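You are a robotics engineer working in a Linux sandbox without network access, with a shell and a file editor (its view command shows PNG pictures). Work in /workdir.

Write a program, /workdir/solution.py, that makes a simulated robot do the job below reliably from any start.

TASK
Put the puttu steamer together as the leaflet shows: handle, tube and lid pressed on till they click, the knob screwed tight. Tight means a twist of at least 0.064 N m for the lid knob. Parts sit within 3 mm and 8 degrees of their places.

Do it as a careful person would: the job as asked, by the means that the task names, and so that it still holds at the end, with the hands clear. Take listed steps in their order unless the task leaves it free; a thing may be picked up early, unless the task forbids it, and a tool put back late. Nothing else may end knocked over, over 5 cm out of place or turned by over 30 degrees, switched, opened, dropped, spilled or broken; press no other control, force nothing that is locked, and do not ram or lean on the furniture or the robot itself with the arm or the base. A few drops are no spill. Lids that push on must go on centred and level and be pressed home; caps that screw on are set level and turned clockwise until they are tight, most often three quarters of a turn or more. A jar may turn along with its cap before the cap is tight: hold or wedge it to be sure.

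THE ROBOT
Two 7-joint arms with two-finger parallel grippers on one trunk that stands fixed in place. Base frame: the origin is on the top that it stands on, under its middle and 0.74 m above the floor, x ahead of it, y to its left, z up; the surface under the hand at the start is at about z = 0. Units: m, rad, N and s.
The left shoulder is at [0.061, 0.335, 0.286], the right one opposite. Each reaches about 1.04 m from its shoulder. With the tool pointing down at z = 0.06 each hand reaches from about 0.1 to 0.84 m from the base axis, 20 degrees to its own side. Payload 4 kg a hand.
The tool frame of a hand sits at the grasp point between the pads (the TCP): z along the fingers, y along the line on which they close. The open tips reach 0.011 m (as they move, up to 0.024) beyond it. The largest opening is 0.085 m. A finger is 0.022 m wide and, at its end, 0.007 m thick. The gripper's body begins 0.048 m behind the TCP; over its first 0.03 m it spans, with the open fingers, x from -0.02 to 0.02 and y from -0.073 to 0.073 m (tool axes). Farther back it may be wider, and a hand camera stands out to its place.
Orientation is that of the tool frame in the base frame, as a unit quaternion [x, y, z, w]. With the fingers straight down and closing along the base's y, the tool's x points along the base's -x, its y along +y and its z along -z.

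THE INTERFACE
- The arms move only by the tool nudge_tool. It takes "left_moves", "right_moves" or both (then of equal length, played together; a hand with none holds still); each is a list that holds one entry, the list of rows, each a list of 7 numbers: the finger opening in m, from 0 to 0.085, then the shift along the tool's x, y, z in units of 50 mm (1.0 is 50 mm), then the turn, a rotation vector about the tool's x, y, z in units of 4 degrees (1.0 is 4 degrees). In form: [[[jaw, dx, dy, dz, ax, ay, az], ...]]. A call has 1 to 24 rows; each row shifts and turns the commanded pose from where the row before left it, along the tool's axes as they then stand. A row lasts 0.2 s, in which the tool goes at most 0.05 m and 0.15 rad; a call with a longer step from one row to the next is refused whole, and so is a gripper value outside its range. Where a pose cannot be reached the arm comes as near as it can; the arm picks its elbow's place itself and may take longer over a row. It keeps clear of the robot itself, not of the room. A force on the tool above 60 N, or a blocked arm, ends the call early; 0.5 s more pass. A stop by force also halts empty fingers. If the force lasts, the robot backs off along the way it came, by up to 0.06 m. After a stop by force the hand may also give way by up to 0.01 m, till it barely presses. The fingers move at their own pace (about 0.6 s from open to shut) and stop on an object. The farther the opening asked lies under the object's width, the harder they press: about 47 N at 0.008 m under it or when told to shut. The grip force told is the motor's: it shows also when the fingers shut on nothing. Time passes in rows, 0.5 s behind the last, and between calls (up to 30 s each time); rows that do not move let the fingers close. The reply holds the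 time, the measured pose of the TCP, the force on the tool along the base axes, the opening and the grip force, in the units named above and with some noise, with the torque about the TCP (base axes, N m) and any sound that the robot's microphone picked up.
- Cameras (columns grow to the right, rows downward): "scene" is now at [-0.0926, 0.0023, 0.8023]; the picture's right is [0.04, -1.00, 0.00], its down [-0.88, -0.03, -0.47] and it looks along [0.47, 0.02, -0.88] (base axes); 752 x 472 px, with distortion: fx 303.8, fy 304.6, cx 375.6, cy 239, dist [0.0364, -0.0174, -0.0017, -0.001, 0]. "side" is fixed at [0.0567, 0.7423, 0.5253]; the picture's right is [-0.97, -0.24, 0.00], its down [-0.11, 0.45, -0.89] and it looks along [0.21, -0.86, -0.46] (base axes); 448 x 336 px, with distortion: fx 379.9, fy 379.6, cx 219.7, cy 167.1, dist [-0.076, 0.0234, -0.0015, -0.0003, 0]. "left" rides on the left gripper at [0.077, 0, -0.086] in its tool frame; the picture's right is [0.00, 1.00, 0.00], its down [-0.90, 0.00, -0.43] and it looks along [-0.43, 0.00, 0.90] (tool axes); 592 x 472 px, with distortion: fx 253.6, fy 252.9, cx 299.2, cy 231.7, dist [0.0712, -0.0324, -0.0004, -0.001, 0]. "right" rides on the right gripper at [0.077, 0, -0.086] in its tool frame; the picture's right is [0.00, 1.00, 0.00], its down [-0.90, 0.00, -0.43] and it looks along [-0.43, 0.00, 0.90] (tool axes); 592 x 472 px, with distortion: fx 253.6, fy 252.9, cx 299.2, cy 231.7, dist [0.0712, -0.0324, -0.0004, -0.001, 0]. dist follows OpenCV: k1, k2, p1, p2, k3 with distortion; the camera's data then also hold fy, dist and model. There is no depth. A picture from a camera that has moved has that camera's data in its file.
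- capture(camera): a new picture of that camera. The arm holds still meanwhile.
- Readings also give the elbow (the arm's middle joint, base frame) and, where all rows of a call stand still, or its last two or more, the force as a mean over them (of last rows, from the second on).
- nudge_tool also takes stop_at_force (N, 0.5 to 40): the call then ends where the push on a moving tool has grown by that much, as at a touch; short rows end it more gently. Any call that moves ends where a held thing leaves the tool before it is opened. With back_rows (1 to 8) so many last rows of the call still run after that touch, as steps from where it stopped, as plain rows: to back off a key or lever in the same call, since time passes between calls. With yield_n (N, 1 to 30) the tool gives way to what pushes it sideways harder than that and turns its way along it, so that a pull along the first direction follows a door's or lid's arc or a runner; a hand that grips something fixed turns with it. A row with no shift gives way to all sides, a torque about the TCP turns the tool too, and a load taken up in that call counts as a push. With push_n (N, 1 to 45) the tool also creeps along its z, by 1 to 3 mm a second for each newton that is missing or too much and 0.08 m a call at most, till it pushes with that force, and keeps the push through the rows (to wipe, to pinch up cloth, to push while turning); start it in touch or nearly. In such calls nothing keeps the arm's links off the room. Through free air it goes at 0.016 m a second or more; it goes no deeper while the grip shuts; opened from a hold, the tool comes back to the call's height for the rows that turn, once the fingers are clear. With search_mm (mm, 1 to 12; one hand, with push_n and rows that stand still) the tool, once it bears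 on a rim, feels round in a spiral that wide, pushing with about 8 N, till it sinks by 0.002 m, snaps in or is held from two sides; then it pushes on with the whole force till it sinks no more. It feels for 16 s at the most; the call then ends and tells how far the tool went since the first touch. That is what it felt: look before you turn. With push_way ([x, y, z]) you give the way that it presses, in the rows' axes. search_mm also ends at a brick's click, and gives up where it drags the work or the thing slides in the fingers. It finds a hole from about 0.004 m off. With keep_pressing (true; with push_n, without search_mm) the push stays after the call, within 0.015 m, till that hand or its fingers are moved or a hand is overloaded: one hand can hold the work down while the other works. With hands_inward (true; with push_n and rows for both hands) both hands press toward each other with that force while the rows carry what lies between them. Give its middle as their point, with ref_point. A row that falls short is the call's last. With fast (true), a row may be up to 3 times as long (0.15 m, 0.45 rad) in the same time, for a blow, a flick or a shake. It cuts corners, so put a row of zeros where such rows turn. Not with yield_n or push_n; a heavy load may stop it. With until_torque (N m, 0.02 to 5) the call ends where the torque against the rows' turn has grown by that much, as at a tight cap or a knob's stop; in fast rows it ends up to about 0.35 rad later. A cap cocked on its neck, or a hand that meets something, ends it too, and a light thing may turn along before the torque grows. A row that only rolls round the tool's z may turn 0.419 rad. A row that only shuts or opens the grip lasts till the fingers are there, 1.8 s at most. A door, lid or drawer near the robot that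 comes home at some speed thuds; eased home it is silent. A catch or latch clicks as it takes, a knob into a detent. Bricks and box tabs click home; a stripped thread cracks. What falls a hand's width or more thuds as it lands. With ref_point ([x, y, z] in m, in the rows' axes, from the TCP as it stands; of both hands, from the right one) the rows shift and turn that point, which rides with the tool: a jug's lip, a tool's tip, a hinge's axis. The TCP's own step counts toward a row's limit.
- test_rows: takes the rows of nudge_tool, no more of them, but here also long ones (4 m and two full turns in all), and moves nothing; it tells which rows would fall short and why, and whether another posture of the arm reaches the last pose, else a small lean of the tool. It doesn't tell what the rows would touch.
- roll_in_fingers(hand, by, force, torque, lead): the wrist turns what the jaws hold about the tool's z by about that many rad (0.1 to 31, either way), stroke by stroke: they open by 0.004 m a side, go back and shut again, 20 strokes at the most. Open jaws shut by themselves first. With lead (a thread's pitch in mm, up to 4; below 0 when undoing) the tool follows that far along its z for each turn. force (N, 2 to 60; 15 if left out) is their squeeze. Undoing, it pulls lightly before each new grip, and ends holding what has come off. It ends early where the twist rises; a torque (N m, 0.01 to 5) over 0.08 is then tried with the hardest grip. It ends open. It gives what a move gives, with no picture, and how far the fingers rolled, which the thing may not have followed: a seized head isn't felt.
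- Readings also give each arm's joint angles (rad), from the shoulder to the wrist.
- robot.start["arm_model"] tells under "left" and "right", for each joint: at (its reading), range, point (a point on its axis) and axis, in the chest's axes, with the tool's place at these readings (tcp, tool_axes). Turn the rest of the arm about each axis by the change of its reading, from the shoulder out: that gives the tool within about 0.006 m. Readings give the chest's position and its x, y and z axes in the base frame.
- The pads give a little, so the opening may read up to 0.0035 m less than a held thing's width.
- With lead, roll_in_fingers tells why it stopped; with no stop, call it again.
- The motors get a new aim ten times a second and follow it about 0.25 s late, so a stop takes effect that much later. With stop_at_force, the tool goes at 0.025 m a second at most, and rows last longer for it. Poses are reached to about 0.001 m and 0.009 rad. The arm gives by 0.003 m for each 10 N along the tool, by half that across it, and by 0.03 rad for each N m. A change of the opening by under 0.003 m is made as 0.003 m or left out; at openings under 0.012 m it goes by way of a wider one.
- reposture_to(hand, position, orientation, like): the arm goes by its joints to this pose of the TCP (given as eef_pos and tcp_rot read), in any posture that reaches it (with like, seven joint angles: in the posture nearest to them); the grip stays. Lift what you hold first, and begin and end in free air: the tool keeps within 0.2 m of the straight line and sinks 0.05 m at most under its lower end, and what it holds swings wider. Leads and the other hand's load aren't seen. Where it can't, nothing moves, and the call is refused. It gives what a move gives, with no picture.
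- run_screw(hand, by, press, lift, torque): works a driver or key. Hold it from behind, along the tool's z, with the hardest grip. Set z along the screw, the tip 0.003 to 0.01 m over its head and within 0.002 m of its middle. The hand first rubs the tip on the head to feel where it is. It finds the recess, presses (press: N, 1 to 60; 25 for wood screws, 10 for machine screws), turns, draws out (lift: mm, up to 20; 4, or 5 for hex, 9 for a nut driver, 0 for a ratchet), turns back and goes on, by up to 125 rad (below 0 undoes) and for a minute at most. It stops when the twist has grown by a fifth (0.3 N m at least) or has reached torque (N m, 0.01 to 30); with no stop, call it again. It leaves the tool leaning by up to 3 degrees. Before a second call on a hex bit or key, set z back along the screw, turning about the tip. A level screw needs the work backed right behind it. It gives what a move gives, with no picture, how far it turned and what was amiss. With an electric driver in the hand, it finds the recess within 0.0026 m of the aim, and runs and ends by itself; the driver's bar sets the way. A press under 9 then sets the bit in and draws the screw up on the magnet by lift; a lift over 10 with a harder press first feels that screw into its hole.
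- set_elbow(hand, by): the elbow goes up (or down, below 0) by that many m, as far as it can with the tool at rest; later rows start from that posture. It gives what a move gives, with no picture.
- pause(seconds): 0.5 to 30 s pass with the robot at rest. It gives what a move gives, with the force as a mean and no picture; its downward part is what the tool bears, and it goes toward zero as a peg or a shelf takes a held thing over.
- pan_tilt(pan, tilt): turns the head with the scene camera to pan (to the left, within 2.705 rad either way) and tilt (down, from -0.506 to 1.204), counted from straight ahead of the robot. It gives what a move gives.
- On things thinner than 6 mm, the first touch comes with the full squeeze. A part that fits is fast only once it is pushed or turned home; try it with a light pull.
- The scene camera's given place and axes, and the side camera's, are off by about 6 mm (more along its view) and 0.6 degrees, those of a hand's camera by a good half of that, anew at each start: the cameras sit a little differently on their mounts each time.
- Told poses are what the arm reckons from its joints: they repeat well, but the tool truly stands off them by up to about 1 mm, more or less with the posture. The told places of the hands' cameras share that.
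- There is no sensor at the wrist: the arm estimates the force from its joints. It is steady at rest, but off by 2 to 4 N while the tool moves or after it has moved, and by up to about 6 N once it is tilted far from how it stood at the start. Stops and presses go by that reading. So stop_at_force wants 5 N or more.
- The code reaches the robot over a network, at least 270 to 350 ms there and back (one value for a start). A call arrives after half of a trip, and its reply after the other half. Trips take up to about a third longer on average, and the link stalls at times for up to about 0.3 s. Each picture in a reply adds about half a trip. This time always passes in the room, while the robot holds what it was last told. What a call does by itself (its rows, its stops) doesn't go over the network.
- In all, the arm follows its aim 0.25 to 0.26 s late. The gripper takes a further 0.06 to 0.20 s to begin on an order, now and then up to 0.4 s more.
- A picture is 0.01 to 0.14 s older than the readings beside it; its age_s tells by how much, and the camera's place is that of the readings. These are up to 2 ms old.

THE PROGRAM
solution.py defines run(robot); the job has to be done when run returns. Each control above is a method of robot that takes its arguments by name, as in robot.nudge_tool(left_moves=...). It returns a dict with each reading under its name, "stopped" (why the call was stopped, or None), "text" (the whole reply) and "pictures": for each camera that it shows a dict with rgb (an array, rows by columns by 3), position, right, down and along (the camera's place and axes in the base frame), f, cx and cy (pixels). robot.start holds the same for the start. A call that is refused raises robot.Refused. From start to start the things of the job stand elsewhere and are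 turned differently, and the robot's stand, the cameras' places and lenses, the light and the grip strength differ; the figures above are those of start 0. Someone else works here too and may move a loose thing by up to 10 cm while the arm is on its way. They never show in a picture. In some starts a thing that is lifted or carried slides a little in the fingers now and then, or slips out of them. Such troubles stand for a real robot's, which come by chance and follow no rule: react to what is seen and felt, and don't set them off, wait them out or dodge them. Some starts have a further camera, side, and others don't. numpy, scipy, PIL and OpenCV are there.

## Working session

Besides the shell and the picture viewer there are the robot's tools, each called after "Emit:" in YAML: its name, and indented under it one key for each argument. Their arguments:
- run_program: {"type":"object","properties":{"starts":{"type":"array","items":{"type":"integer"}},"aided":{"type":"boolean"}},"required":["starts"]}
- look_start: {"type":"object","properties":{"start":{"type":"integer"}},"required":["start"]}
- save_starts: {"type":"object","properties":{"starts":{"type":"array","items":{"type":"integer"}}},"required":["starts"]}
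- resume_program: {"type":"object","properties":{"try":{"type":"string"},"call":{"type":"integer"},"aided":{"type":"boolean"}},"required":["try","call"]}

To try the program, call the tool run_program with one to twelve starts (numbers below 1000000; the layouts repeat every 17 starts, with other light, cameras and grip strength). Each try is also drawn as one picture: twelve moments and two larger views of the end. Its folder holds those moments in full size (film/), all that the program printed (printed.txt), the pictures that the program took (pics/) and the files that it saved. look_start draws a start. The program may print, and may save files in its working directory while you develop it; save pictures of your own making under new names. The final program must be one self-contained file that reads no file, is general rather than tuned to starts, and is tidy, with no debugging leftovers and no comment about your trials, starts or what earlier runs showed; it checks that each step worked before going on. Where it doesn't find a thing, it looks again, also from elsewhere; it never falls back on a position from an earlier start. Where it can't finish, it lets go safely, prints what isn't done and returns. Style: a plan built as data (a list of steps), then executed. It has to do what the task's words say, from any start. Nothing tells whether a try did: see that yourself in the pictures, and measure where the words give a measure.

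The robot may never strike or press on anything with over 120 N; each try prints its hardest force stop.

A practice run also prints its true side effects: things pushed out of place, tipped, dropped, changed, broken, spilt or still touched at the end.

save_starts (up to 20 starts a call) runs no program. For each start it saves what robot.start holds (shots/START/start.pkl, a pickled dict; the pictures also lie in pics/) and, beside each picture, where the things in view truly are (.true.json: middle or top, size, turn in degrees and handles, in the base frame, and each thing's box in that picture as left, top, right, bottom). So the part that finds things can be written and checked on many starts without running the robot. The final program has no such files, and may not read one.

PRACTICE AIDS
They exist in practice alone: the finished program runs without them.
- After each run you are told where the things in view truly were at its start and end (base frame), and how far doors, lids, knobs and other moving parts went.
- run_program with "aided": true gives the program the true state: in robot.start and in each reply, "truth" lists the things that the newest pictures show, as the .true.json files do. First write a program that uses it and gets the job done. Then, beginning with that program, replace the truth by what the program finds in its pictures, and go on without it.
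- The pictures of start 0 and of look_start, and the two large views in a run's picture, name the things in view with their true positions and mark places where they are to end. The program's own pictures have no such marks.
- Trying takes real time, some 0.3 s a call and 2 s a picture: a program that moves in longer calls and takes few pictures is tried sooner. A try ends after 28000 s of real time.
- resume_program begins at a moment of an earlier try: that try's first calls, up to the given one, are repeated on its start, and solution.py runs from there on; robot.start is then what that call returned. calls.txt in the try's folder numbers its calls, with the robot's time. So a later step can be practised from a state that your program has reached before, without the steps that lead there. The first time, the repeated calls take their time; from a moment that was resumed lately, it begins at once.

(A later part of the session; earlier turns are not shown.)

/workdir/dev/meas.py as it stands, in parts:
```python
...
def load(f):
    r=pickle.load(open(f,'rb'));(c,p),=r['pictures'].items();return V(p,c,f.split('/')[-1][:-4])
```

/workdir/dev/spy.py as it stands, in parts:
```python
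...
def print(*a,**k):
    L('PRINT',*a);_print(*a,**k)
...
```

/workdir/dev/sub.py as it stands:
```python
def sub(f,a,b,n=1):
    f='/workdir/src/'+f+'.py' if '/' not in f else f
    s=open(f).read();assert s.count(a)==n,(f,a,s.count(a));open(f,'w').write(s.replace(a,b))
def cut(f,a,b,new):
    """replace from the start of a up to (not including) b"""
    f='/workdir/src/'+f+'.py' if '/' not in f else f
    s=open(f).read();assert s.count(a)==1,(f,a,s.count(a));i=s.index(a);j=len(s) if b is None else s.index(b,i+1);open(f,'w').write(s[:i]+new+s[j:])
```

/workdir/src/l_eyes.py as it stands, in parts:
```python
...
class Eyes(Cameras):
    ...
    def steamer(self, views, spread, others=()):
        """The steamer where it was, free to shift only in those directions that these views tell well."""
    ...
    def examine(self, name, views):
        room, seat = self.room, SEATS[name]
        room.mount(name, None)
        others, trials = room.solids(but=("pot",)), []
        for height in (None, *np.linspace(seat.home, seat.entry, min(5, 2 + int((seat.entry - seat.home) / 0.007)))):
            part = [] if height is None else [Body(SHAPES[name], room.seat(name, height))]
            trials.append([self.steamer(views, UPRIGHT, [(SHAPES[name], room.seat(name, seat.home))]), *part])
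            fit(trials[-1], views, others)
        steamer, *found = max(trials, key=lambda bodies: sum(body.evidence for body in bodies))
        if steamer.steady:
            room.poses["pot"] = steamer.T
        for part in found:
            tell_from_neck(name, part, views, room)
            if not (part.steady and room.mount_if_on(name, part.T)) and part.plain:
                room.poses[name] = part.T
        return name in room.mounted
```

```bash
cd /workdir && cat /tmp/ex1.log /tmp/ex2.log | head; cat > /tmp/an.py <<'EOF'
import pickle,numpy as np
np.set_printoptions(precision=1,suppress=True)
D=pickle.load(open('/tmp/ex1.pkl','rb'))+pickle.load(open('/tmp/ex2.pkl','rb'))
from collections import Counter
print(Counter(d[2] for d in D))
rules={'sum':lambda r:r[0]+r[1],'part2':lambda r:r[0]+2*r[1],'like':lambda r:r[0]+r[1]*r[4], 'sup':lambda r:r[0]+r[1]*(0.5+r[2])}
for rn,rule in rules.items():
    bad=[];marg={}
    for f,k,name,rows,t in D:
        if not t: continue
        good=[r for r in rows if r[5] is not None and np.linalg.norm(r[5]-t[0])<3]
        if not good: continue
        wrong=[r for r in rows if r[5] is None or np.linalg.norm(r[5]-t[0])>=3]
        m=max(map(rule,good))-max(map(rule,wrong))
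        marg.setdefault(name,[]).append((round(m),f[5:],k))
    print(rn)
    for n,m in marg.items(): print('  ',n,len(m),sorted(m)[:5])
EOF
python /tmp/an.py
```

```text
runs/033_start20 30 IndexError('list index out of range')
runs/033_start20 33 IndexError('list index out of range')
runs/033_start20 44 IndexError('list index out of range')
runs/033_start20 46 IndexError('list index out of range')
runs/033_start20 57 IndexError('list index out of range')
runs/033_start20 65 IndexError('list index out of range')
runs/033_start20 75 IndexError('list index out of range')
runs/033_start20 85 IndexError('list index out of range')
runs/033_start20 93 IndexError('list index out of range')
runs/033_start20 96 IndexError('list index out of range')
Counter({'knob': 53, 'handle': 52, 'ring': 45, 'lid': 35, 'tube': 34, 'disc': 24, 'sleeve': 21})
sum
   handle 48 [(220, '037_start57', 35), (246, '037_start61', 41), (270, '042_start70', 32), (272, '042_start73', 43), (274, '043_start86', 39)]
   ring 42 [(-5, '043_start83', 83), (-4, '043_start83', 87), (7, '043_start83', 91), (8, '043_start82', 51), (28, '043_start86', 52)]
   disc 20 [(62, '037_start55', 75), (64, '043_start89', 69), (79, '043_start90', 65), (112, '037_start64', 79), (113, '043_start92', 83)]
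   tube 32 [(-30, '043_start82', 70), (139, '040_start36', 29), (145, '043_start87', 78), (167, '037_start58', 89), (171, '037_start61', 96)]
   sleeve 20 [(152, '037_start68', 73), (164, '037_start54', 85), (180, '043_start89', 87), (200, '037_start57', 122), (220, '043_start87', 88)]
   lid 33 [(143, '043_start81', 90), (191, '040_start39', 60), (216, '037_start57', 132), (224, '039_start68', 42), (226, '037_start58', 108)]
   knob 52 [(31, '037_start61', 129), (43, '043_start81', 98), (61, '037_start68', 93), (63, '037_start54', 117), (65, '037_start64', 118)]
part2
   handle 48 [(417, '037_start57', 35), (474, '037_start61', 41), (503, '042_start73', 43), (524, '043_start86', 39), (543, '042_start70', 32)]
   ring 42 [(-1, '043_start83', 83), (-1, '043_start83', 87), (14, '043_start82', 51), (22, '043_start83', 91), (48, '037_start55', 50)]
   disc 20 [(101, '037_start55', 75), (115, '043_start89', 69), (169, '043_start90', 65), (178, '037_start64', 79), (183, '043_start92', 83)]
   tube 32 [(-61, '043_start82', 70), (252, '040_start36', 29), (292, '043_start87', 78), (323, '037_start58', 89), (341, '037_start61', 96)]
   sleeve 20 [(292, '037_start54', 85), (294, '037_start68', 73), (347, '043_start89', 87), (370, '037_start57', 122), (395, '043_start86', 81)]
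   lid 33 [(282, '043_start81', 90), (352, '040_start39', 60), (358, '037_start55', 114), (376, '037_start57', 132), (411, '043_start90', 93)]
   knob 52 [(64, '037_start61', 129), (90, '043_start81', 98), (127, '037_start64', 118), (127, '043_start88', 100), (134, '037_start54', 117)]
like
   handle 48 [(220, '037_start57', 35), (246, '037_start61', 41), (270, '042_start70', 32), (272, '042_start73', 43), (274, '043_start86', 39)]
   ring 42 [(-9, '043_start83', 83), (-9, '043_start83', 87), (-1, '043_start83', 91), (5, '043_start82', 51), (23, '043_start86', 52)]
   disc 20 [(19, '043_start90', 65), (41, '037_start55', 75), (49, '043_start89', 69), (51, '037_start68', 55), (59, '043_start85', 63)]
   tube 32 [(-30, '043_start82', 70), (139, '040_start36', 29), (145, '043_start87', 78), (167, '037_start58', 89), (171, '037_start61', 96)]
   sleeve 20 [(152, '037_start68', 73), (164, '037_start54', 85), (180, '043_start89', 87), (200, '037_start57', 122), (220, '043_start87', 88)]
   lid 33 [(143, '043_start81', 90), (191, '040_start39', 60), (216, '037_start57', 132), (224, '039_start68', 42), (226, '037_start58', 108)]
   knob 52 [(31, '037_start61', 129), (43, '043_start81', 98), (61, '037_start68', 93), (63, '037_start54', 117), (65, '037_start64', 118)]
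sup
   handle 48 [(233, '037_start57', 35), (310, '037_start61', 41), (321, '043_start86', 39), (326, '043_start90', 42), (341, '042_start70', 32)]
   ring 42 [(15, '043_start83', 83), (25, '043_start83', 87), (32, '043_start83', 91), (35, '043_start82', 51), (40, '043_start86', 52)]
   disc 20 [(63, '037_start55', 75), (81, '043_start89', 69), (94, '043_start90', 65), (124, '037_start64', 79), (130, '037_start68', 55)]
   tube 32 [(-26, '043_start82', 70), (159, '040_start36', 29), (164, '037_start58', 89), (175, '043_start87', 78), (233, '037_start55', 83)]
   sleeve 20 [(168, '037_start68', 73), (169, '037_start54', 85), (184, '043_start89', 87), (198, '037_start57', 122), (211, '043_start87', 88)]
   lid 33 [(133, '043_start81', 90), (181, '037_start57', 132), (188, '037_start55', 114), (207, '040_start39', 60), (219, '039_start68', 42)]
   knob 52 [(36, '037_start61', 129), (41, '043_start81', 98), (60, '037_start68', 93), (61, '037_start64', 118), (62, '037_start54', 117)]
```

```bash
cd /workdir && cat > /tmp/an2.py <<'EOF'
import pickle,numpy as np
np.set_printoptions(precision=1,suppress=True)
D=pickle.load(open('/tmp/ex1.pkl','rb'))+pickle.load(open('/tmp/ex2.pkl','rb'))
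for f,k,name,rows,t in D:
    if (f[5:],k) in [('043_start82',70),('043_start83',83),('043_start82',51),('043_start86',52)]:
        print(f,k,name,t)
        for r in rows: print('   %.0f %.0f s%.2f w%.2f l%.2f'%r[:5],r[5],'%.1f'%r[6])
print()
for f,k,name,rows,t in D:
    if name=='ring' and t:
        a=max(rows,key=lambda r:r[0]+r[1]*(0.5+r[2]))
        print(f[5:],k,'%.1f'%t[0][2],'%.0f'%t[1],'->',a[5] is not None and '%.1f'%a[5][2],'s%.2f l%.2f'%(a[2],a[4]),end=' | ')
EOF
python /tmp/an2.py; grep -n "#70" -B3 -A22 runs/043_start82/log.txt | cut -c1-220
```

```text
runs/043_start82 51 ring (array([297., 106.,  93.]), 0, 210, 0, 210)
   635 0 s0.00 w0.00 l0.00 None 0.0
   674 127 s0.70 w0.68 l0.73 [297.4 106.2  92.1] 1.0
   672 93 s0.46 w0.45 l0.76 [297.4 106.3 100.4] 1.8
   672 121 s0.48 w0.47 l0.74 [297.5 106.2 100.9] 0.8
   590 -46 s0.25 w0.24 l0.43 [296.6 105.7 107.3] 7.4
   516 -126 s0.19 w0.17 l0.20 [295.8 106.2 115. ] 1.8
runs/043_start82 70 tube (array([297., 106., 167.]), 0, 306, 0, 306)
   25 0 s0.00 w0.00 l0.00 None 0.0
   156 99 s0.38 w0.28 l1.00 [297.2 104.9 167.9] 0.6
   155 130 s0.38 w0.31 l1.00 [297.1 105.4 173.3] 0.4
   140 -194 s0.19 w0.13 l1.00 [297.2 105.5 178.4] 0.2
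   113 -53 s0.26 w0.19 l1.00 [297.4 106.9 183.6] 0.2
runs/043_start83 83 ring (array([276.,   5.,  93.]), 0, 283, 0, 283)
   643 0 s0.00 w0.00 l0.00 None 0.0
   673 133 s0.66 w0.65 l0.79 [276.5   5.5  92.3] 0.9
   682 128 s0.50 w0.48 l0.81 [276.3   5.1 101.2] 1.2
   689 113 s0.47 w0.46 l0.81 [276.4   5.1 101.2] 0.8
   605 -30 s0.27 w0.26 l0.44 [277.    5.8 110.4] 5.9
   540 -72 s0.22 w0.19 l0.28 [276.3   8.3 114.7] 7.6
runs/043_start86 52 ring (array([316., -92.,  93.]), 0, 208, 0, 208)
   676 0 s0.00 w0.00 l0.00 None 0.0
   716 104 s0.55 w0.55 l0.79 [316.3 -92.5  92.3] 0.7
   725 56 s0.39 w0.38 l0.77 [316.3 -92.8  99.8] 3.8
   722 69 s0.40 w0.37 l0.76 [316.3 -92.7 100.5] 2.4
   635 -37 s0.26 w0.25 l0.42 [315.4 -92.3 107.8] 7.0
   548 -109 s0.20 w0.19 l0.18 [315.6 -92.  117.1] 4.6

043_start81 50 115.0 1 -> 115.2 s0.62 l0.69 | 043_start81 52 93.0 0 -> 92.8 s0.70 l0.74 | 043_start82 49 115.0 1 -> 114.7 s0.59 l0.78 | 043_start82 51 93.0 0 -> 92.1 s0.70 l0.73 | 043_start83 81 115.0 1 -> 115.2 s0.58 l0.52 | 043_start83 83 93.0 0 -> 92.3 s0.66 l0.79 | 043_start83 87 93.0 0 -> 92.4 s0.72 l0.75 | 043_start83 91 93.0 0 -> 92.4 s0.68 l0.75 | 043_start84 56 113.0 4 -> 113.1 s0.60 l0.63 | 043_start84 58 93.0 0 -> 93.2 s0.62 l0.90 | 043_start85 51 115.0 1 -> 115.3 s0.67 l0.78 | 043_start85 53 93.0 0 -> 92.3 s0.67 l0.76 | 043_start86 50 115.0 1 -> 115.3 s0.64 l0.91 | 043_start86 52 93.0 0 -> 92.3 s0.55 l0.79 | 043_start87 57 112.0 10 -> 112.1 s0.65 l0.75 | 043_start87 59 93.0 0 -> 92.6 s0.71 l0.75 | 043_start88 52 115.0 0 -> 115.4 s0.62 l0.72 | 043_start88 54 93.0 0 -> 92.3 s0.70 l0.76 | 043_start89 56 115.0 0 -> 115.9 s0.62 l0.77 | 043_start89 58 93.0 0 -> 92.3 s0.64 l0.78 | 043_start90 53 115.0 1 -> 115.7 s0.62 l0.59 | 043_start90 55 93.0 0 -> 92.7 s0.64 l0.73 | 043_start91 76 115.0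 0 -> 115.2 s0.68 l0.79 | 043_start91 78 93.0 0 -> 92.7 s0.68 l0.79 | 043_start92 53 115.0 1 -> 115.4 s0.70 l0.80 | 043_start92 55 93.0 0 -> 93.3 s0.61 l0.80 | 037_start54 45 115.0 1 -> 114.7 s0.61 l0.79 | 037_start54 47 93.0 0 -> 92.5 s0.72 l0.78 | 037_start55 48 115.0 1 -> 115.6 s0.56 l0.77 | 037_start55 50 93.0 0 -> 92.1 s0.57 l0.72 | 037_start57 43 5.0 0 -> False s0.00 l0.00 | 037_start57 56 115.0 1 -> 115.0 s0.67 l0.87 | 037_start57 58 93.0 0 -> 91.8 s0.63 l0.86 | 037_start58 54 5.0 180 -> False s0.00 l0.00 | 037_start58 68 115.0 179 -> 114.8 s0.64 l0.85 | 037_start58 70 93.0 180 -> 93.1 s0.63 l0.85 | 037_start61 55 115.0 0 -> 115.4 s0.71 l0.80 | 037_start61 57 93.0 0 -> 92.5 s0.70 l0.79 | 037_start63 57 115.0 1 -> 115.3 s0.58 l0.69 | 037_start63 59 93.0 0 -> 92.6 s0.69 l0.77 | 037_start64 54 5.0 0 -> False s0.00 l0.00 | 037_start64 66 115.0 1 -> 114.7 s0.65 l0.76 | 037_start64 68 93.0 0 -> 92.7 s0.71 l0.77 | 037_start68 43 115.0 0 -> 115.2 s0.69 l0.69 | 037_start68 45 93.0 0 -> 92.6 s0.69 l0.73 | 165-298  582  > nudge_tool left {'push_n': 12} z 200.3 F [-0.4  0.9 10.3] w 51.6 {}
166-299  584  > nudge_tool left {'push_n': 20} z 199.2 F [ 1.6  1.9 18. ] w 51.6 {'heard': 'snap'}
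167-306  592 inspect  tube cpu106
168:306  592  examine #70 tube cpu106
169-306  592   . pot s0.31 w0.19 l1.00 ev25 lead999 @[255.8  61.7  65.3] e[-0.3 -1.3] yaw-0.2 2
170-306  592   . pot s0.41 w0.40 l1.00 ev156 lead999 @[255.6  61.5  65.3] e[-0.6 -1.5] yaw-0.1 | tube s0.38 w0.28 l1.00 ev99 lead999 @[297.2 104.9 167.9] e[ 0.2 -1.1  0.9] tilt 0.6/0.0 2
171-306  592   . pot s0.41 w0.40 l1.00 ev155 lead999 @[256.1  62.   65.3] e[ 0.1 -1.1] yaw-0.4 | tube s0.38 w0.31 l1.00 ev130 lead999 @[297.1 105.4 173.3] e[ 0.1 -0.6  6.3] tilt 0.4/0.0 2
172-306  592   . pot s0.39 w0.39 l1.00 ev140 lead999 @[255.6  61.5  65.3] e[-0.6 -1.5] yaw-0.2 | tube s0.19 w0.13 l1.00 ev-194 lead999 @[297.2 105.5 178.4] e[ 0.2 -0.5 11.4] tilt 0.2/0.0 2
173-306  592   . pot s0.37 w0.37 l1.00 ev113 lead999 @[256.4  62.3  65.3] e[ 0.3 -0.9] yaw-0.4 | tube s0.26 w0.19 l1.00 ev-53 lead999 @[297.4 106.9 183.6] e[ 0.4  0.9 16.6] tilt 0.2/0.0 2
174-306  592   = True [  0.    0.  103.2]
175-306  592 ===== press the tube on till it clicks cpu107
176-306  592 inspect  tube cpu107
177-316  611  examine #71 tube cpu107
178-316  611   . pot s0.36 w0.28 l1.00 ev191 lead999 @[256.4  61.7  65.5] e[ 0.1 -1.2] yaw+0.0 2
179-316  611   . pot s0.46 w0.38 l1.00 ev375 lead999 @[256.7  62.   65.5] e[ 0.4 -0.8] yaw+0.0 | tube s0.58 w0.58 l1.00 ev455 lead999 @[297.3 105.6 167.8] e[ 0.3 -0.4  0.8] tilt 0.1/0.0 2
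180-316  611   . pot s0.46 w0.38 l1.00 ev368 lead999 @[256.6  61.9  65.5] e[ 0.3 -0.9] yaw+0.1 | tube s0.39 w0.36 l1.00 ev140 lead999 @[297.3 105.7 172.2] e[ 0.3 -0.3  5.2] tilt 0.1/0.0 2
181-316  611   . pot s0.46 w0.37 l1.00 ev364 lead999 @[256.6  61.9  65.5] e[ 0.3 -0.9] yaw+0.1 | tube s0.36 w0.33 l1.00 ev91 lead999 @[297.3 105.7 173.4] e[ 0.3 -0.3  6.4] tilt 0.1/0.0 2
182-316  611   . pot s0.45 w0.37 l1.00 ev370 lead999 @[256.6  61.9  65.5] e[ 0.3 -0.9] yaw+0.0 | tube s0.27 w0.25 l1.00 ev-49 lead999 @[297.3 105.6 182.5] e[ 0.3 -0.4 15.5] tilt 0.0/0.0 2
183-316  611   = True [ 0.  0. 97.]
184-316  611 ===== slide the sleeve onto the tube cpu108
185-316  611 locate  sleeve cpu108
186-323  627  meas #72 sleeve 1 -> sleeve s0.63 w0.63 l1.00 ev272 lead293 @[339.  -88.   39.1] e[-0.  -1.   0.1] tilt 0.2/0.0
187-326  633  meas #73 sleeve 2 -> sleeve s0.61 w0.58 l1.00 ev488 lead999 @[338.7 -87.8  39. ] e[-0.3 -0.8 -0. ] tilt 0.2/0.0
188-326  633  find #74 pot 2 -> pot s0.07 w0.01 l0.33 ev-372 lead999 @[281.7 117.5 118.5] e[-43.3  63.5] yaw+71.2
189-326  633  find #75 pot 2 -> pot s0.11 w0.07 l0.44 ev-373 lead999 @[249.3  81.  118.5] e[-17.3  25.9] yaw+12.5
190-326  633  meas #76 lid 2 -> lid s0.37 w0.37 l0.41 ev23 lead44 @[ 307.3 -260.7   20.1] e[ 0.3 -1.7  0.1] tilt 19.7/20.0
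```

```bash
cd /workdir && PYTHONPATH=dev python - <<'EOF'
from sub import *
sub('src/l_eyes.py',"""        steamer, *found = max(trials, key=lambda bodies: sum(body.evidence for body in bodies))
""","""        merits = [steamer.evidence + sum(part.evidence * (0.5 + part.support) for part in found)
                  for steamer, *found in trials]
        steamer, *found = trials[np.argmax(merits)]
""")
EOF
grep -n "merits" -A3 src/l_eyes.py | head; cat runs/043_start87/printed.txt | head -20; grep -n "=====\|TROUBLE" runs/043_start87/log.txt | cut -c1-150 | head -40
```

```text
238:        merits = [steamer.evidence + sum(part.evidence * (0.5 + part.support) for part in found)
239-                  for steamer, *found in trials]
240:        steamer, *found = trials[np.argmax(merits)]
241-        if steamer.steady:
242-            room.poses["pot"] = steamer.T
243-        for part in found:
survey the table: the pot or the leaflet does not show
The steamer is put together.
1:  0    0 ===== survey the table cpu1
12: 16   31 ===== keep the tube from rolling away cpu7
13: 16   31 ===== calibrate the cameras cpu7
32: 60  122 ===== make room for the handle cpu73
34: 60  122 ===== set the handle on its tab cpu73
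62:106  234 ===== press the handle on till it clicks cpu81
84:155  321 ===== set the gasket on the neck cpu84
112:193  381 ===== push the gasket down onto its ledge cpu94
126:213  420 ===== lay the steam disc on the neck cpu95
153:254  488 ===== set the tube over the neck cpu103
183:306  574 ===== press the tube on till it clicks cpu108
184:306  574 ===== slide the sleeve onto the tube cpu108
216:359  666 ===== see that the tube is still home cpu116
217:359  666 ===== set the lid on the tube cpu116
248:409  747 ===== press the lid on till it clicks cpu122
249:409  747 ===== set the knob on its stud cpu122
272:450  810 ===== screw the knob tight cpu126
316:556 1062 ===== take the hands clear cpu128
```

```bash
cd /workdir && cat runs/043_start91/printed.txt | head -20; grep -n "=====\|TROUBLE" runs/043_start91/log.txt | cut -c1-150 | head -14
```

```text
set the handle on its tab: the handle left the fingers
set the handle on its tab: the handle is not where it was
The steamer is put together.
1:  0    0 ===== survey the table cpu1
7:  7    9 ===== keep the tube from rolling away cpu5
14: 30   52 ===== calibrate the cameras cpu8
33: 74  143 ===== make room for the handle cpu77
35: 74  143 ===== set the handle on its tab cpu77
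72:136  319  !! TROUBLE the handle is not where it was
108:190  421 ===== press the handle on till it clicks cpu126
130:233  495 ===== set the gasket on the neck cpu127
156:280  573 ===== push the gasket down onto its ledge cpu133
170:299  610 ===== lay the steam disc on the neck cpu135
196:340  676 ===== set the tube over the neck cpu142
226:399  777 ===== press the tube on till it clicks cpu146
227:399  777 ===== slide the sleeve onto the tube cpu146
257:443  857 ===== see that the tube is still home cpu155
```

```bash
cd /workdir && sed -n 1,34p runs/043_start87/log.txt | cut -c1-200; ls runs/043_start87 runs/043_start87/pics | head -20; grep -n "pot" runs/043_start87/log.txt | sed -n '8,200p' | awk 'NR%8==0' | cut -c1-160
```

```text
  0    0 ===== survey the table cpu1
  3    3 find #0 leaflet 3 -> leaflet s0.38 w0.36 l0.69 ev82 lead999 @[ 610.8 -299.8  132.5] 
  3    3 find #1 pot 3 -> pot s0.20 w0.15 l0.51 ev-127 lead999 @[ 238.5 -117.9   56. ] e[ 7.8 -6.4] yaw-6.9
  3    3 find #2 tube 3 -> tube s0.37 w0.30 l0.54 ev55 lead999 @[327.5 216.5  34.4] e[-1.5 -6.5 -0.6] tilt 89.8/97.0
  3    3 PRINT survey the table: the pot or the leaflet does not show
  3    3 recover  cpu6
 12   28 find #6 leaflet 1 -> leaflet s0.47 w0.47 l0.55 ev71 lead999 @[ 632.  -297.8  132.5] 
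 12   28 find #7 pot 1 -> pot s0.41 w0.41 l0.50 ev54 lead999 @[ 247.  -113.5   56. ] e[14.9 -2.6] yaw+0.8
 12   28 find #8 tube 1 -> tube s0.46 w0.46 l0.53 ev50 lead999 @[342.2 223.1  34.6] e[13.2  0.1 -0.4] tilt 94.1/97.0
 12   28 stirs #12 tube cpu7
 16   31  = False
 16   31 ===== keep the tube from rolling away cpu7
 16   31 ===== calibrate the cameras cpu7
 16   31 calibrate  cpu7
 60  122  meas #13 pot 8 -> pot s0.32 w0.18 l0.49 ev191 lead999 @[147.1 -34.8  55.4] e[ 0.4 -2.7] yaw-139.5
 60  122  find #14 pot 1 -> pot s0.53 w0.53 l0.49 ev120 lead999 @[176.5 -51.7  56. ] e[15.6 -3.6] yaw-0.7
 60  122  . pot s0.44 w0.33 l0.49 ev1147 lead999 @[146.  -32.2  56.3] e[-0.5 -0.2] yaw-139.4 9
 60  122  . pot s0.43 w0.32 l0.49 ev1063 lead999 @[145.9 -32.2  56.2] e[-0.6 -0.2] yaw-139.3 8
 60  122  meas #18 pot 8 -> pot s0.48 w0.42 l0.60 ev1720 lead664 @[160.6 -48.4  56.3] e[-0.4 -0.3] yaw+0.0
 60  122  find #19 pot 1 -> pot s0.55 w0.55 l1.00 ev125 lead999 @[161.7 -48.8  56.3] e[ 0.8 -0.6] yaw-0.9
 60  122  . pot s0.48 w0.41 l0.60 ev1824 lead664 @[160.8 -48.3  56.3] e[-0.2 -0.2] yaw-0.0 9
 60  122  . pot s0.48 w0.41 l0.60 ev1715 lead664 @[160.6 -48.3  56.1] e[-0.4 -0.3] yaw-0.0 8
 60  122 mounts ('scene', array([-3. ,  3.9, -5.2, -0.6,  0. ,  0.3])) ('left', array([ 3.1,  0.5, -2.8, -0.3,  0. , -0.2])) ('right', array([ 3.4,  2.8, -4.9, -0. ,  0. ,  0.3]))
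 60  122 find #26 leaflet 9 -> leaflet s0.54 w0.56 l1.00 ev119 lead999 @[ 621.2 -296.8  132.5] 
 60  122 find #27 tube 9 -> tube s0.48 w0.44 l0.44 ev208 lead999 @[328.6 224.2  34.7] e[-0.4  1.2 -0.3] tilt 97.3/97.0
 60  122 find #28 ring 9 -> ring s0.58 w0.49 l0.68 ev330 lead999 @[291.2 125.1  13.7] e[-0.8  2.1 -1.3] tilt 0.9/0.0
 60  122 find #29 sleeve 9 -> sleeve s0.62 w0.34 l0.64 ev856 lead999 @[ 321.2 -268.3   35.2] e[ 0.2 -0.3  0.2] tilt 14.8/15.0
 60  122 find #30 handle 9 -> handle s0.41 w0.31 l0.61 ev74 lead999 @[ 270.9 -456.2   19.7] e[ 1.9 -2.2 -1.3] tilt 106.7/0.0
 60  122 find #31 lid 9 -> lid s0.27 w0.22 l0.82 ev-62 lead999 @[ 228.5 -299.1   26.3] e[-0.5 -2.1  5.3] tilt 14.6/0.0
 60  122 find #32 disc 9 -> disc s0.51 w0.50 l0.54 ev102 lead999 @[410.4  94.2  22.3] e[ 0.4  1.2 -0.7] tilt 2.5/0.0
 60  122 find #33 knob 9 -> knob s0.52 w0.42 l0.58 ev71 lead999 @[ 406.9 -356.4   19. ] e[ 4.9 -6.4 -2. ] tilt 54.5/0.0
 60  122 ===== make room for the handle cpu73
 60  122 turn 0
 60  122 ===== set the handle on its tab cpu73
runs/043_start87:
calls.txt
film
film.png
log.txt
pics
printed.txt
solution.py
spy.pkl

runs/043_start87/pics:
000_left.json
000_left.png
000_right.json
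000_right.png
000_scene.json
000_scene.png
000_side.json
000_side.png
003_scene.json
56:106  234   . pot s0.33 w0.28 l1.00 ev60 lead999 @[161.2 -48.6  56.3] e[ 0.  -0.7] yaw+0.2 2
70:128  276   . pot s0.51 w0.51 l1.00 ev371 lead999 @[178.9 -92.   56.6] e[-0.5  0.2] yaw+0.3 1
102:188  376   . ring s0.54 w0.45 l1.00 ev194 lead999 @[156.7 -36.7 115.8] e[-1.3  0.3 -0.2] tilt 0.8/2.0 | pot s0.44 w0.40 l1.00 ev435 lead999 @[178.7 -91.2  5
115:201  394   . pot s0.46 w0.46 l1.00 ev300 lead999 @[179.8 -91.9  58.6] e[-0.8 -0.5] yaw+0.5 1
141:243  475   . disc s0.46 w0.33 l1.00 ev117 lead999 @[157.7 -36.4 130.6] e[-0.3 -0.4  0.6] tilt 0.2/1.0 | pot s0.43 w0.41 l1.00 ev431 lead999 @[179.8 -91.6  5
168:293  556   . tube s0.52 w0.51 l1.00 ev444 lead999 @[158.  -36.2 180. ] e[-0.  -0.2  1. ] tilt 0.2/0.0 | pot s0.40 w0.40 l1.00 ev148 lead999 @[180.1 -91.1  6
203:350  650   . sleeve s0.56 w0.54 l1.00 ev339 lead999 @[157.6 -36.3 261.6] e[-0.4 -0.3  0.6] tilt 0.2/0.0 | pot s0.57 w0.55 l1.00 ev462 lead999 @[179.9 -90.8 
232:391  724   . lid s0.48 w0.42 l1.00 ev180 lead999 @[157.8 -36.4 255.6] e[-0.2 -0.4  0.6] tilt 2.0/2.0 | pot s0.50 w0.45 l1.00 ev479 lead999 @[179.3 -90.9 119
264:445  805   . knob s0.42 w0.34 l1.00 ev44 lead999 @[156.6 -37.  255.8] e[-1.4 -1.   0.8] tilt 3.4/1.0 | pot s0.48 w0.47 l1.00 ev560 lead999 @[179.2 -91.5 124
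278:463  828  . pot s0.52 w0.52 l1.00 ev330 lead999 @[179.1 -90.6 133.4] e[-1. -1.] yaw+0.1 1
```

```bash
cd /workdir && sed -n 35,108p runs/043_start91/log.txt | cut -c1-210
```

```text
 74  143 ===== set the handle on its tab cpu77
 74  143 locate  handle cpu77
 78  181  meas #31 handle 1 -> handle s0.78 w0.78 l1.00 ev256 lead94 @[ 211.2 -322.8   21.5] e[0.2 0.2 0.5] tilt 0.1/0.0
 83  195  meas #32 handle 2 -> handle s0.74 w0.67 l0.60 ev429 lead201 @[ 210.9 -322.8   21.4] e[-0.1  0.2  0.4] tilt 0.3/0.0
 83  195  meas #33 sleeve 2 -> sleeve s0.65 w0.63 l0.64 ev149 lead999 @[ 397.1 -383.3   38.9] e[ 1.1 -0.3 -0.1] tilt 0.3/0.0
 83  195  meas #34 lid 2 -> lid s0.59 w0.57 l0.62 ev178 lead113 @[ 266.7 -446.3   20.1] e[ 0.7 -1.3 -0.9] tilt 0.6/0.0
 83  195  meas #35 knob 2 -> knob s0.61 w0.55 l0.62 ev104 lead106 @[ 323.6 -292.4   11.9] e[0.6 0.6 0.9] tilt 3.3/4.0
 93  220 confirm #37 handle cpu85
 93  220  . handle s0.73 w0.67 l1.00 ev701 lead999 @[ 210.8 -322.7   21.4] e[-0.2  0.3  0.4] tilt 0.2/0.0 3
 95  224   > nudge_tool left {'stop_at_force': 9} z 42.6 F [-0.3 -0.3 -0.1] w 46.1 {}
 96  225   held left w25.9/26.0 lean0 tilt0 off [ 0.4 -0.1 -0.3]
 99  231  > reposture_to left {} z 120.5 F [-0.3  0.1  0.4] w 0.0 {'stopped': 'stopped (left hand): the held thing left the tool; the commanded pose is now the measured one', 'stopped (left hand)': 'the held th
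 99  231 PRINT set the handle on its tab: the handle left the fingers
 99  231 recover  cpu86
 99  231  locate  pot cpu86
105  243   meas #38 pot 1 -> pot s0.48 w0.48 l1.00 ev262 lead62 @[258.6 -92.3  56.2] e[-0.5 -0.3] yaw-0.2
108  250   meas #39 pot 2 -> pot s0.52 w0.48 l1.00 ev628 lead999 @[258.6 -92.3  56.2] e[-0.4 -0.3] yaw-0.0
108  250  turn 0
108  250 locate  handle cpu92
108  250  inspect  handle cpu92
115  266   examine #40 handle cpu92
115  266    . pot s0.34 w0.34 l1.00 ev115 lead999 @[259.  -92.3  56.3] e[-0.  -0.2] yaw-0.3 2
115  266    . pot s0.32 w0.31 l1.00 ev35 lead999 @[258.7 -92.3  56.3] e[-0.4 -0.3] yaw-0.0 | handle s0.28 w0.19 l1.00 ev-27 lead999 @[372.3 -65.5  69.1] e[105.3 209.5  51.1] tilt 7.3/7.0 2
115  266    . pot s0.32 w0.32 l1.00 ev46 lead999 @[258.6 -92.3  56.3] e[-0.5 -0.1] yaw-0.6 | handle s0.25 w0.20 l1.00 ev-50 lead999 @[371.5 -65.   74.3] e[104.5 210.   56.3] tilt 2.5/7.0 2
115  266    . pot s0.33 w0.33 l1.00 ev67 lead999 @[258.8 -92.2  56.3] e[-0.3 -0.1] yaw-0.4 | handle s0.27 w0.20 l1.00 ev-39 lead999 @[371.5 -65.2  80. ] e[104.5 209.8  62. ] tilt 2.9/7.0 2
115  266    . pot s0.34 w0.33 l1.00 ev99 lead999 @[258.9 -92.1  56.3] e[-0.2 -0.1] yaw+0.0 | handle s0.20 w0.14 l1.00 ev-114 lead999 @[375.2 -67.9  87.7] e[108.2 207.1  69.7] tilt 3.4/7.0 2
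115  266    = False 
115  266   meas #41 handle 2 -> handle s0.42 w0.41 l0.12 ev24 lead2 @[284.2 -98.5  60.6] e[ 17.2 176.5  42.6] tilt 79.0/7.0
119  278  find #42 handle 1 -> handle s0.53 w0.53 l0.47 ev43 lead999 @[ 265.5 -272.7   26.2] e[-1.5  2.3  8.2] tilt 92.5/7.0
123  286  meas #43 handle 1 -> handle s0.71 w0.71 l0.47 ev216 lead64 @[ 266.9 -274.4   18.5] e[-0.1  0.6  0.5] tilt 6.7/7.0
127  294  meas #44 handle 2 -> handle s0.70 w0.70 l0.52 ev398 lead158 @[ 266.6 -274.3   18.2] e[-0.4  0.7  0.2] tilt 7.3/7.0
127  294  find #45 pot 2 -> pot s0.40 w0.39 l1.00 ev100 lead999 @[259.  -92.1  56.4] e[-0.1  0. ] yaw-0.4
127  294  meas #46 sleeve 2 -> sleeve s0.62 w0.57 l0.56 ev163 lead999 @[ 396.6 -383.8   38.5] e[ 0.6 -0.8 -0.5] tilt 0.2/0.0
127  294  meas #47 lid 2 -> lid s0.57 w0.54 l1.00 ev128 lead75 @[ 266.3 -445.7   20.5] e[ 0.3 -0.7 -0.5] tilt 0.5/0.0
127  294  meas #48 knob 2 -> knob s0.63 w0.57 l0.53 ev107 lead42 @[ 323.2 -292.7   11.5] e[0.2 0.3 0.5] tilt 3.4/4.0
136  319 confirm #50 handle cpu108
136  319  . handle s0.48 w0.06 l1.00 ev242 lead999 @[ 266.7 -274.3   18.3] e[ 48.7 -36.3   7.3] tilt 7.4/0.0 3
136  319  !! TROUBLE the handle is not where it was
136  319 PRINT set the handle on its tab: the handle is not where it was
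136  319 recover  cpu108
137  321  locate  pot cpu108
143  333   meas #51 pot 1 -> pot s0.55 w0.55 l1.00 ev371 lead999 @[258.9 -92.2  56.5] e[-0.2 -0.1] yaw-0.1
146  340   meas #52 pot 2 -> pot s0.53 w0.52 l0.57 ev678 lead999 @[258.7 -92.2  56. ] e[-0.2 -0.2] yaw-0.1
146  340  turn 0
146  340 locate  handle cpu115
149  349  meas #53 handle 1 -> handle s0.77 w0.77 l0.52 ev214 lead91 @[ 218.1 -237.9   11.8] e[0.1 0.1 0.8] tilt 0.6/0.0
152  356  meas #54 handle 2 -> handle s0.71 w0.67 l0.51 ev431 lead179 @[ 217.7 -238.    11.5] e[-0.3  0.   0.5] tilt 0.2/0.0
152  356  find #55 pot 2 -> pot s0.16 w0.13 l0.49 ev-133 lead999 @[244.6 -74.2  56. ] e[-9.  10.5] yaw+46.2
152  356  find #56 pot 2 -> pot s0.19 w0.11 l0.51 ev-140 lead999 @[253.7 -85.9  55.9] e[-5.4  6.5] yaw-2.0
152  356  meas #57 lid 2 -> lid s0.55 w0.53 l1.00 ev101 lead54 @[ 267.2 -444.9   21.6] e[1.2 0.1 0.6] tilt 1.2/0.0
152  356  meas #58 knob 2 -> knob s0.55 w0.57 l0.50 ev70 lead46 @[ 323.8 -292.8   12.4] e[0.8 0.2 1.4] tilt 3.6/4.0
161  380 confirm #60 handle cpu125
161  380  . handle s0.69 w0.66 l1.00 ev703 lead999 @[ 217.5 -237.9   11.3] e[-0.5  0.1  0.3] tilt 0.2/0.0 3
163  385   > nudge_tool left {'stop_at_force': 9} z 32.1 F [-0.6  0.6  1. ] w 46.4 {}
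164  386   held left w25.9/26.0 lean20 tilt20 off [-0.3 -0.2 -0.2]
174  403 gauge #61 left cpu125
174  403  . handle s0.62 w0.58 l1.00 ev362 lead999 @[373.4 -65.7 130.1] e[-0.6  0.3  1.1] tilt 0.6/0.0 | pot s0.40 w0.34 l1.00 ev157 lead999 @[258.6 -91.8  56. ] e[-0.4  0.2] yaw-0.1 2
174  403 engage  left cpu125
178  407  gauge #62 left cpu125
178  407   . handle s0.64 w0.61 l1.00 ev370 lead999 @[372.9 -65.4  92.5] e[-0.1  0.6  0.5] tilt 0.3/0.0 | pot s0.38 w0.35 l1.00 ev124 lead999 @[258.7 -91.8  56.1] e[-0.3  0.3] yaw-0.1 2
180  411   > nudge_tool left {'stop_at_force': 5} z 102.7 F [ 0.   0.6 -0.2] w 25.9 {}
183  413  gauge #63 left cpu125
183  413   . handle s0.67 w0.63 l1.00 ev392 lead999 @[373.5 -65.8  82. ] e[0.5 0.2 1. ] tilt 0.3/0.0 | pot s0.37 w0.34 l1.00 ev97 lead999 @[258.7 -91.9  56.2] e[-0.3  0.1] yaw-0.1 2
184  415  > nudge_tool left {'stop_at_force': 8} z 96.5 F [0.4 0.4 0.1] w 25.9 {}
185  417  > nudge_tool left {'stop_at_force': 6} z 92.4 F [ 0.3  1.  -0.6] w 25.9 {}
190  421 inspect  handle cpu126
190  421  examine #64 handle cpu126
190  421   . pot s0.38 w0.37 l1.00 ev164 lead999 @[258.3 -92.1  56.2] e[-0.6 -0. ] yaw-0.1 2
190  421   . pot s0.42 w0.40 l1.00 ev189 lead999 @[258.4 -91.7  56.2] e[-0.5  0. ] yaw+1.8 | handle s0.63 w0.56 l1.00 ev397 lead999 @[373.8 -65.9  71.5] e[0.8 0.1 1.5] tilt 0.5/0.0 2
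190  421   . pot s0.41 w0.40 l1.00 ev177 lead999 @[258.4 -91.8  56.2] e[-0.5 -0. ] yaw+1.6 | handle s0.39 w0.31 l1.00 ev105 lead999 @[372.3 -66.3  73.2] e[-0.7 -0.3  3.2] tilt 2.9/0.0 2
190  421   . pot s0.41 w0.40 l1.00 ev179 lead999 @[258.1 -91.8  56.2] e[-0.8  0. ] yaw+1.0 | handle s0.30 w0.26 l1.00 ev-7 lead999 @[373.4 -65.2  81.6] e[ 0.4  0.8 11.6] tilt 3.6/0.0 2
190  421   . pot s0.40 w0.40 l1.00 ev171 lead999 @[258.2 -91.8  56.2] e[-0.8  0. ] yaw+1.1 | handle s0.30 w0.24 l1.00 ev-5 lead999 @[373.9 -65.2  84.3] e[ 0.9  0.8 14.3] tilt 5.6/0.0 2
190  421   = True [82.  0. 58.]
190  421 ===== press the handle on till it clicks cpu126
```

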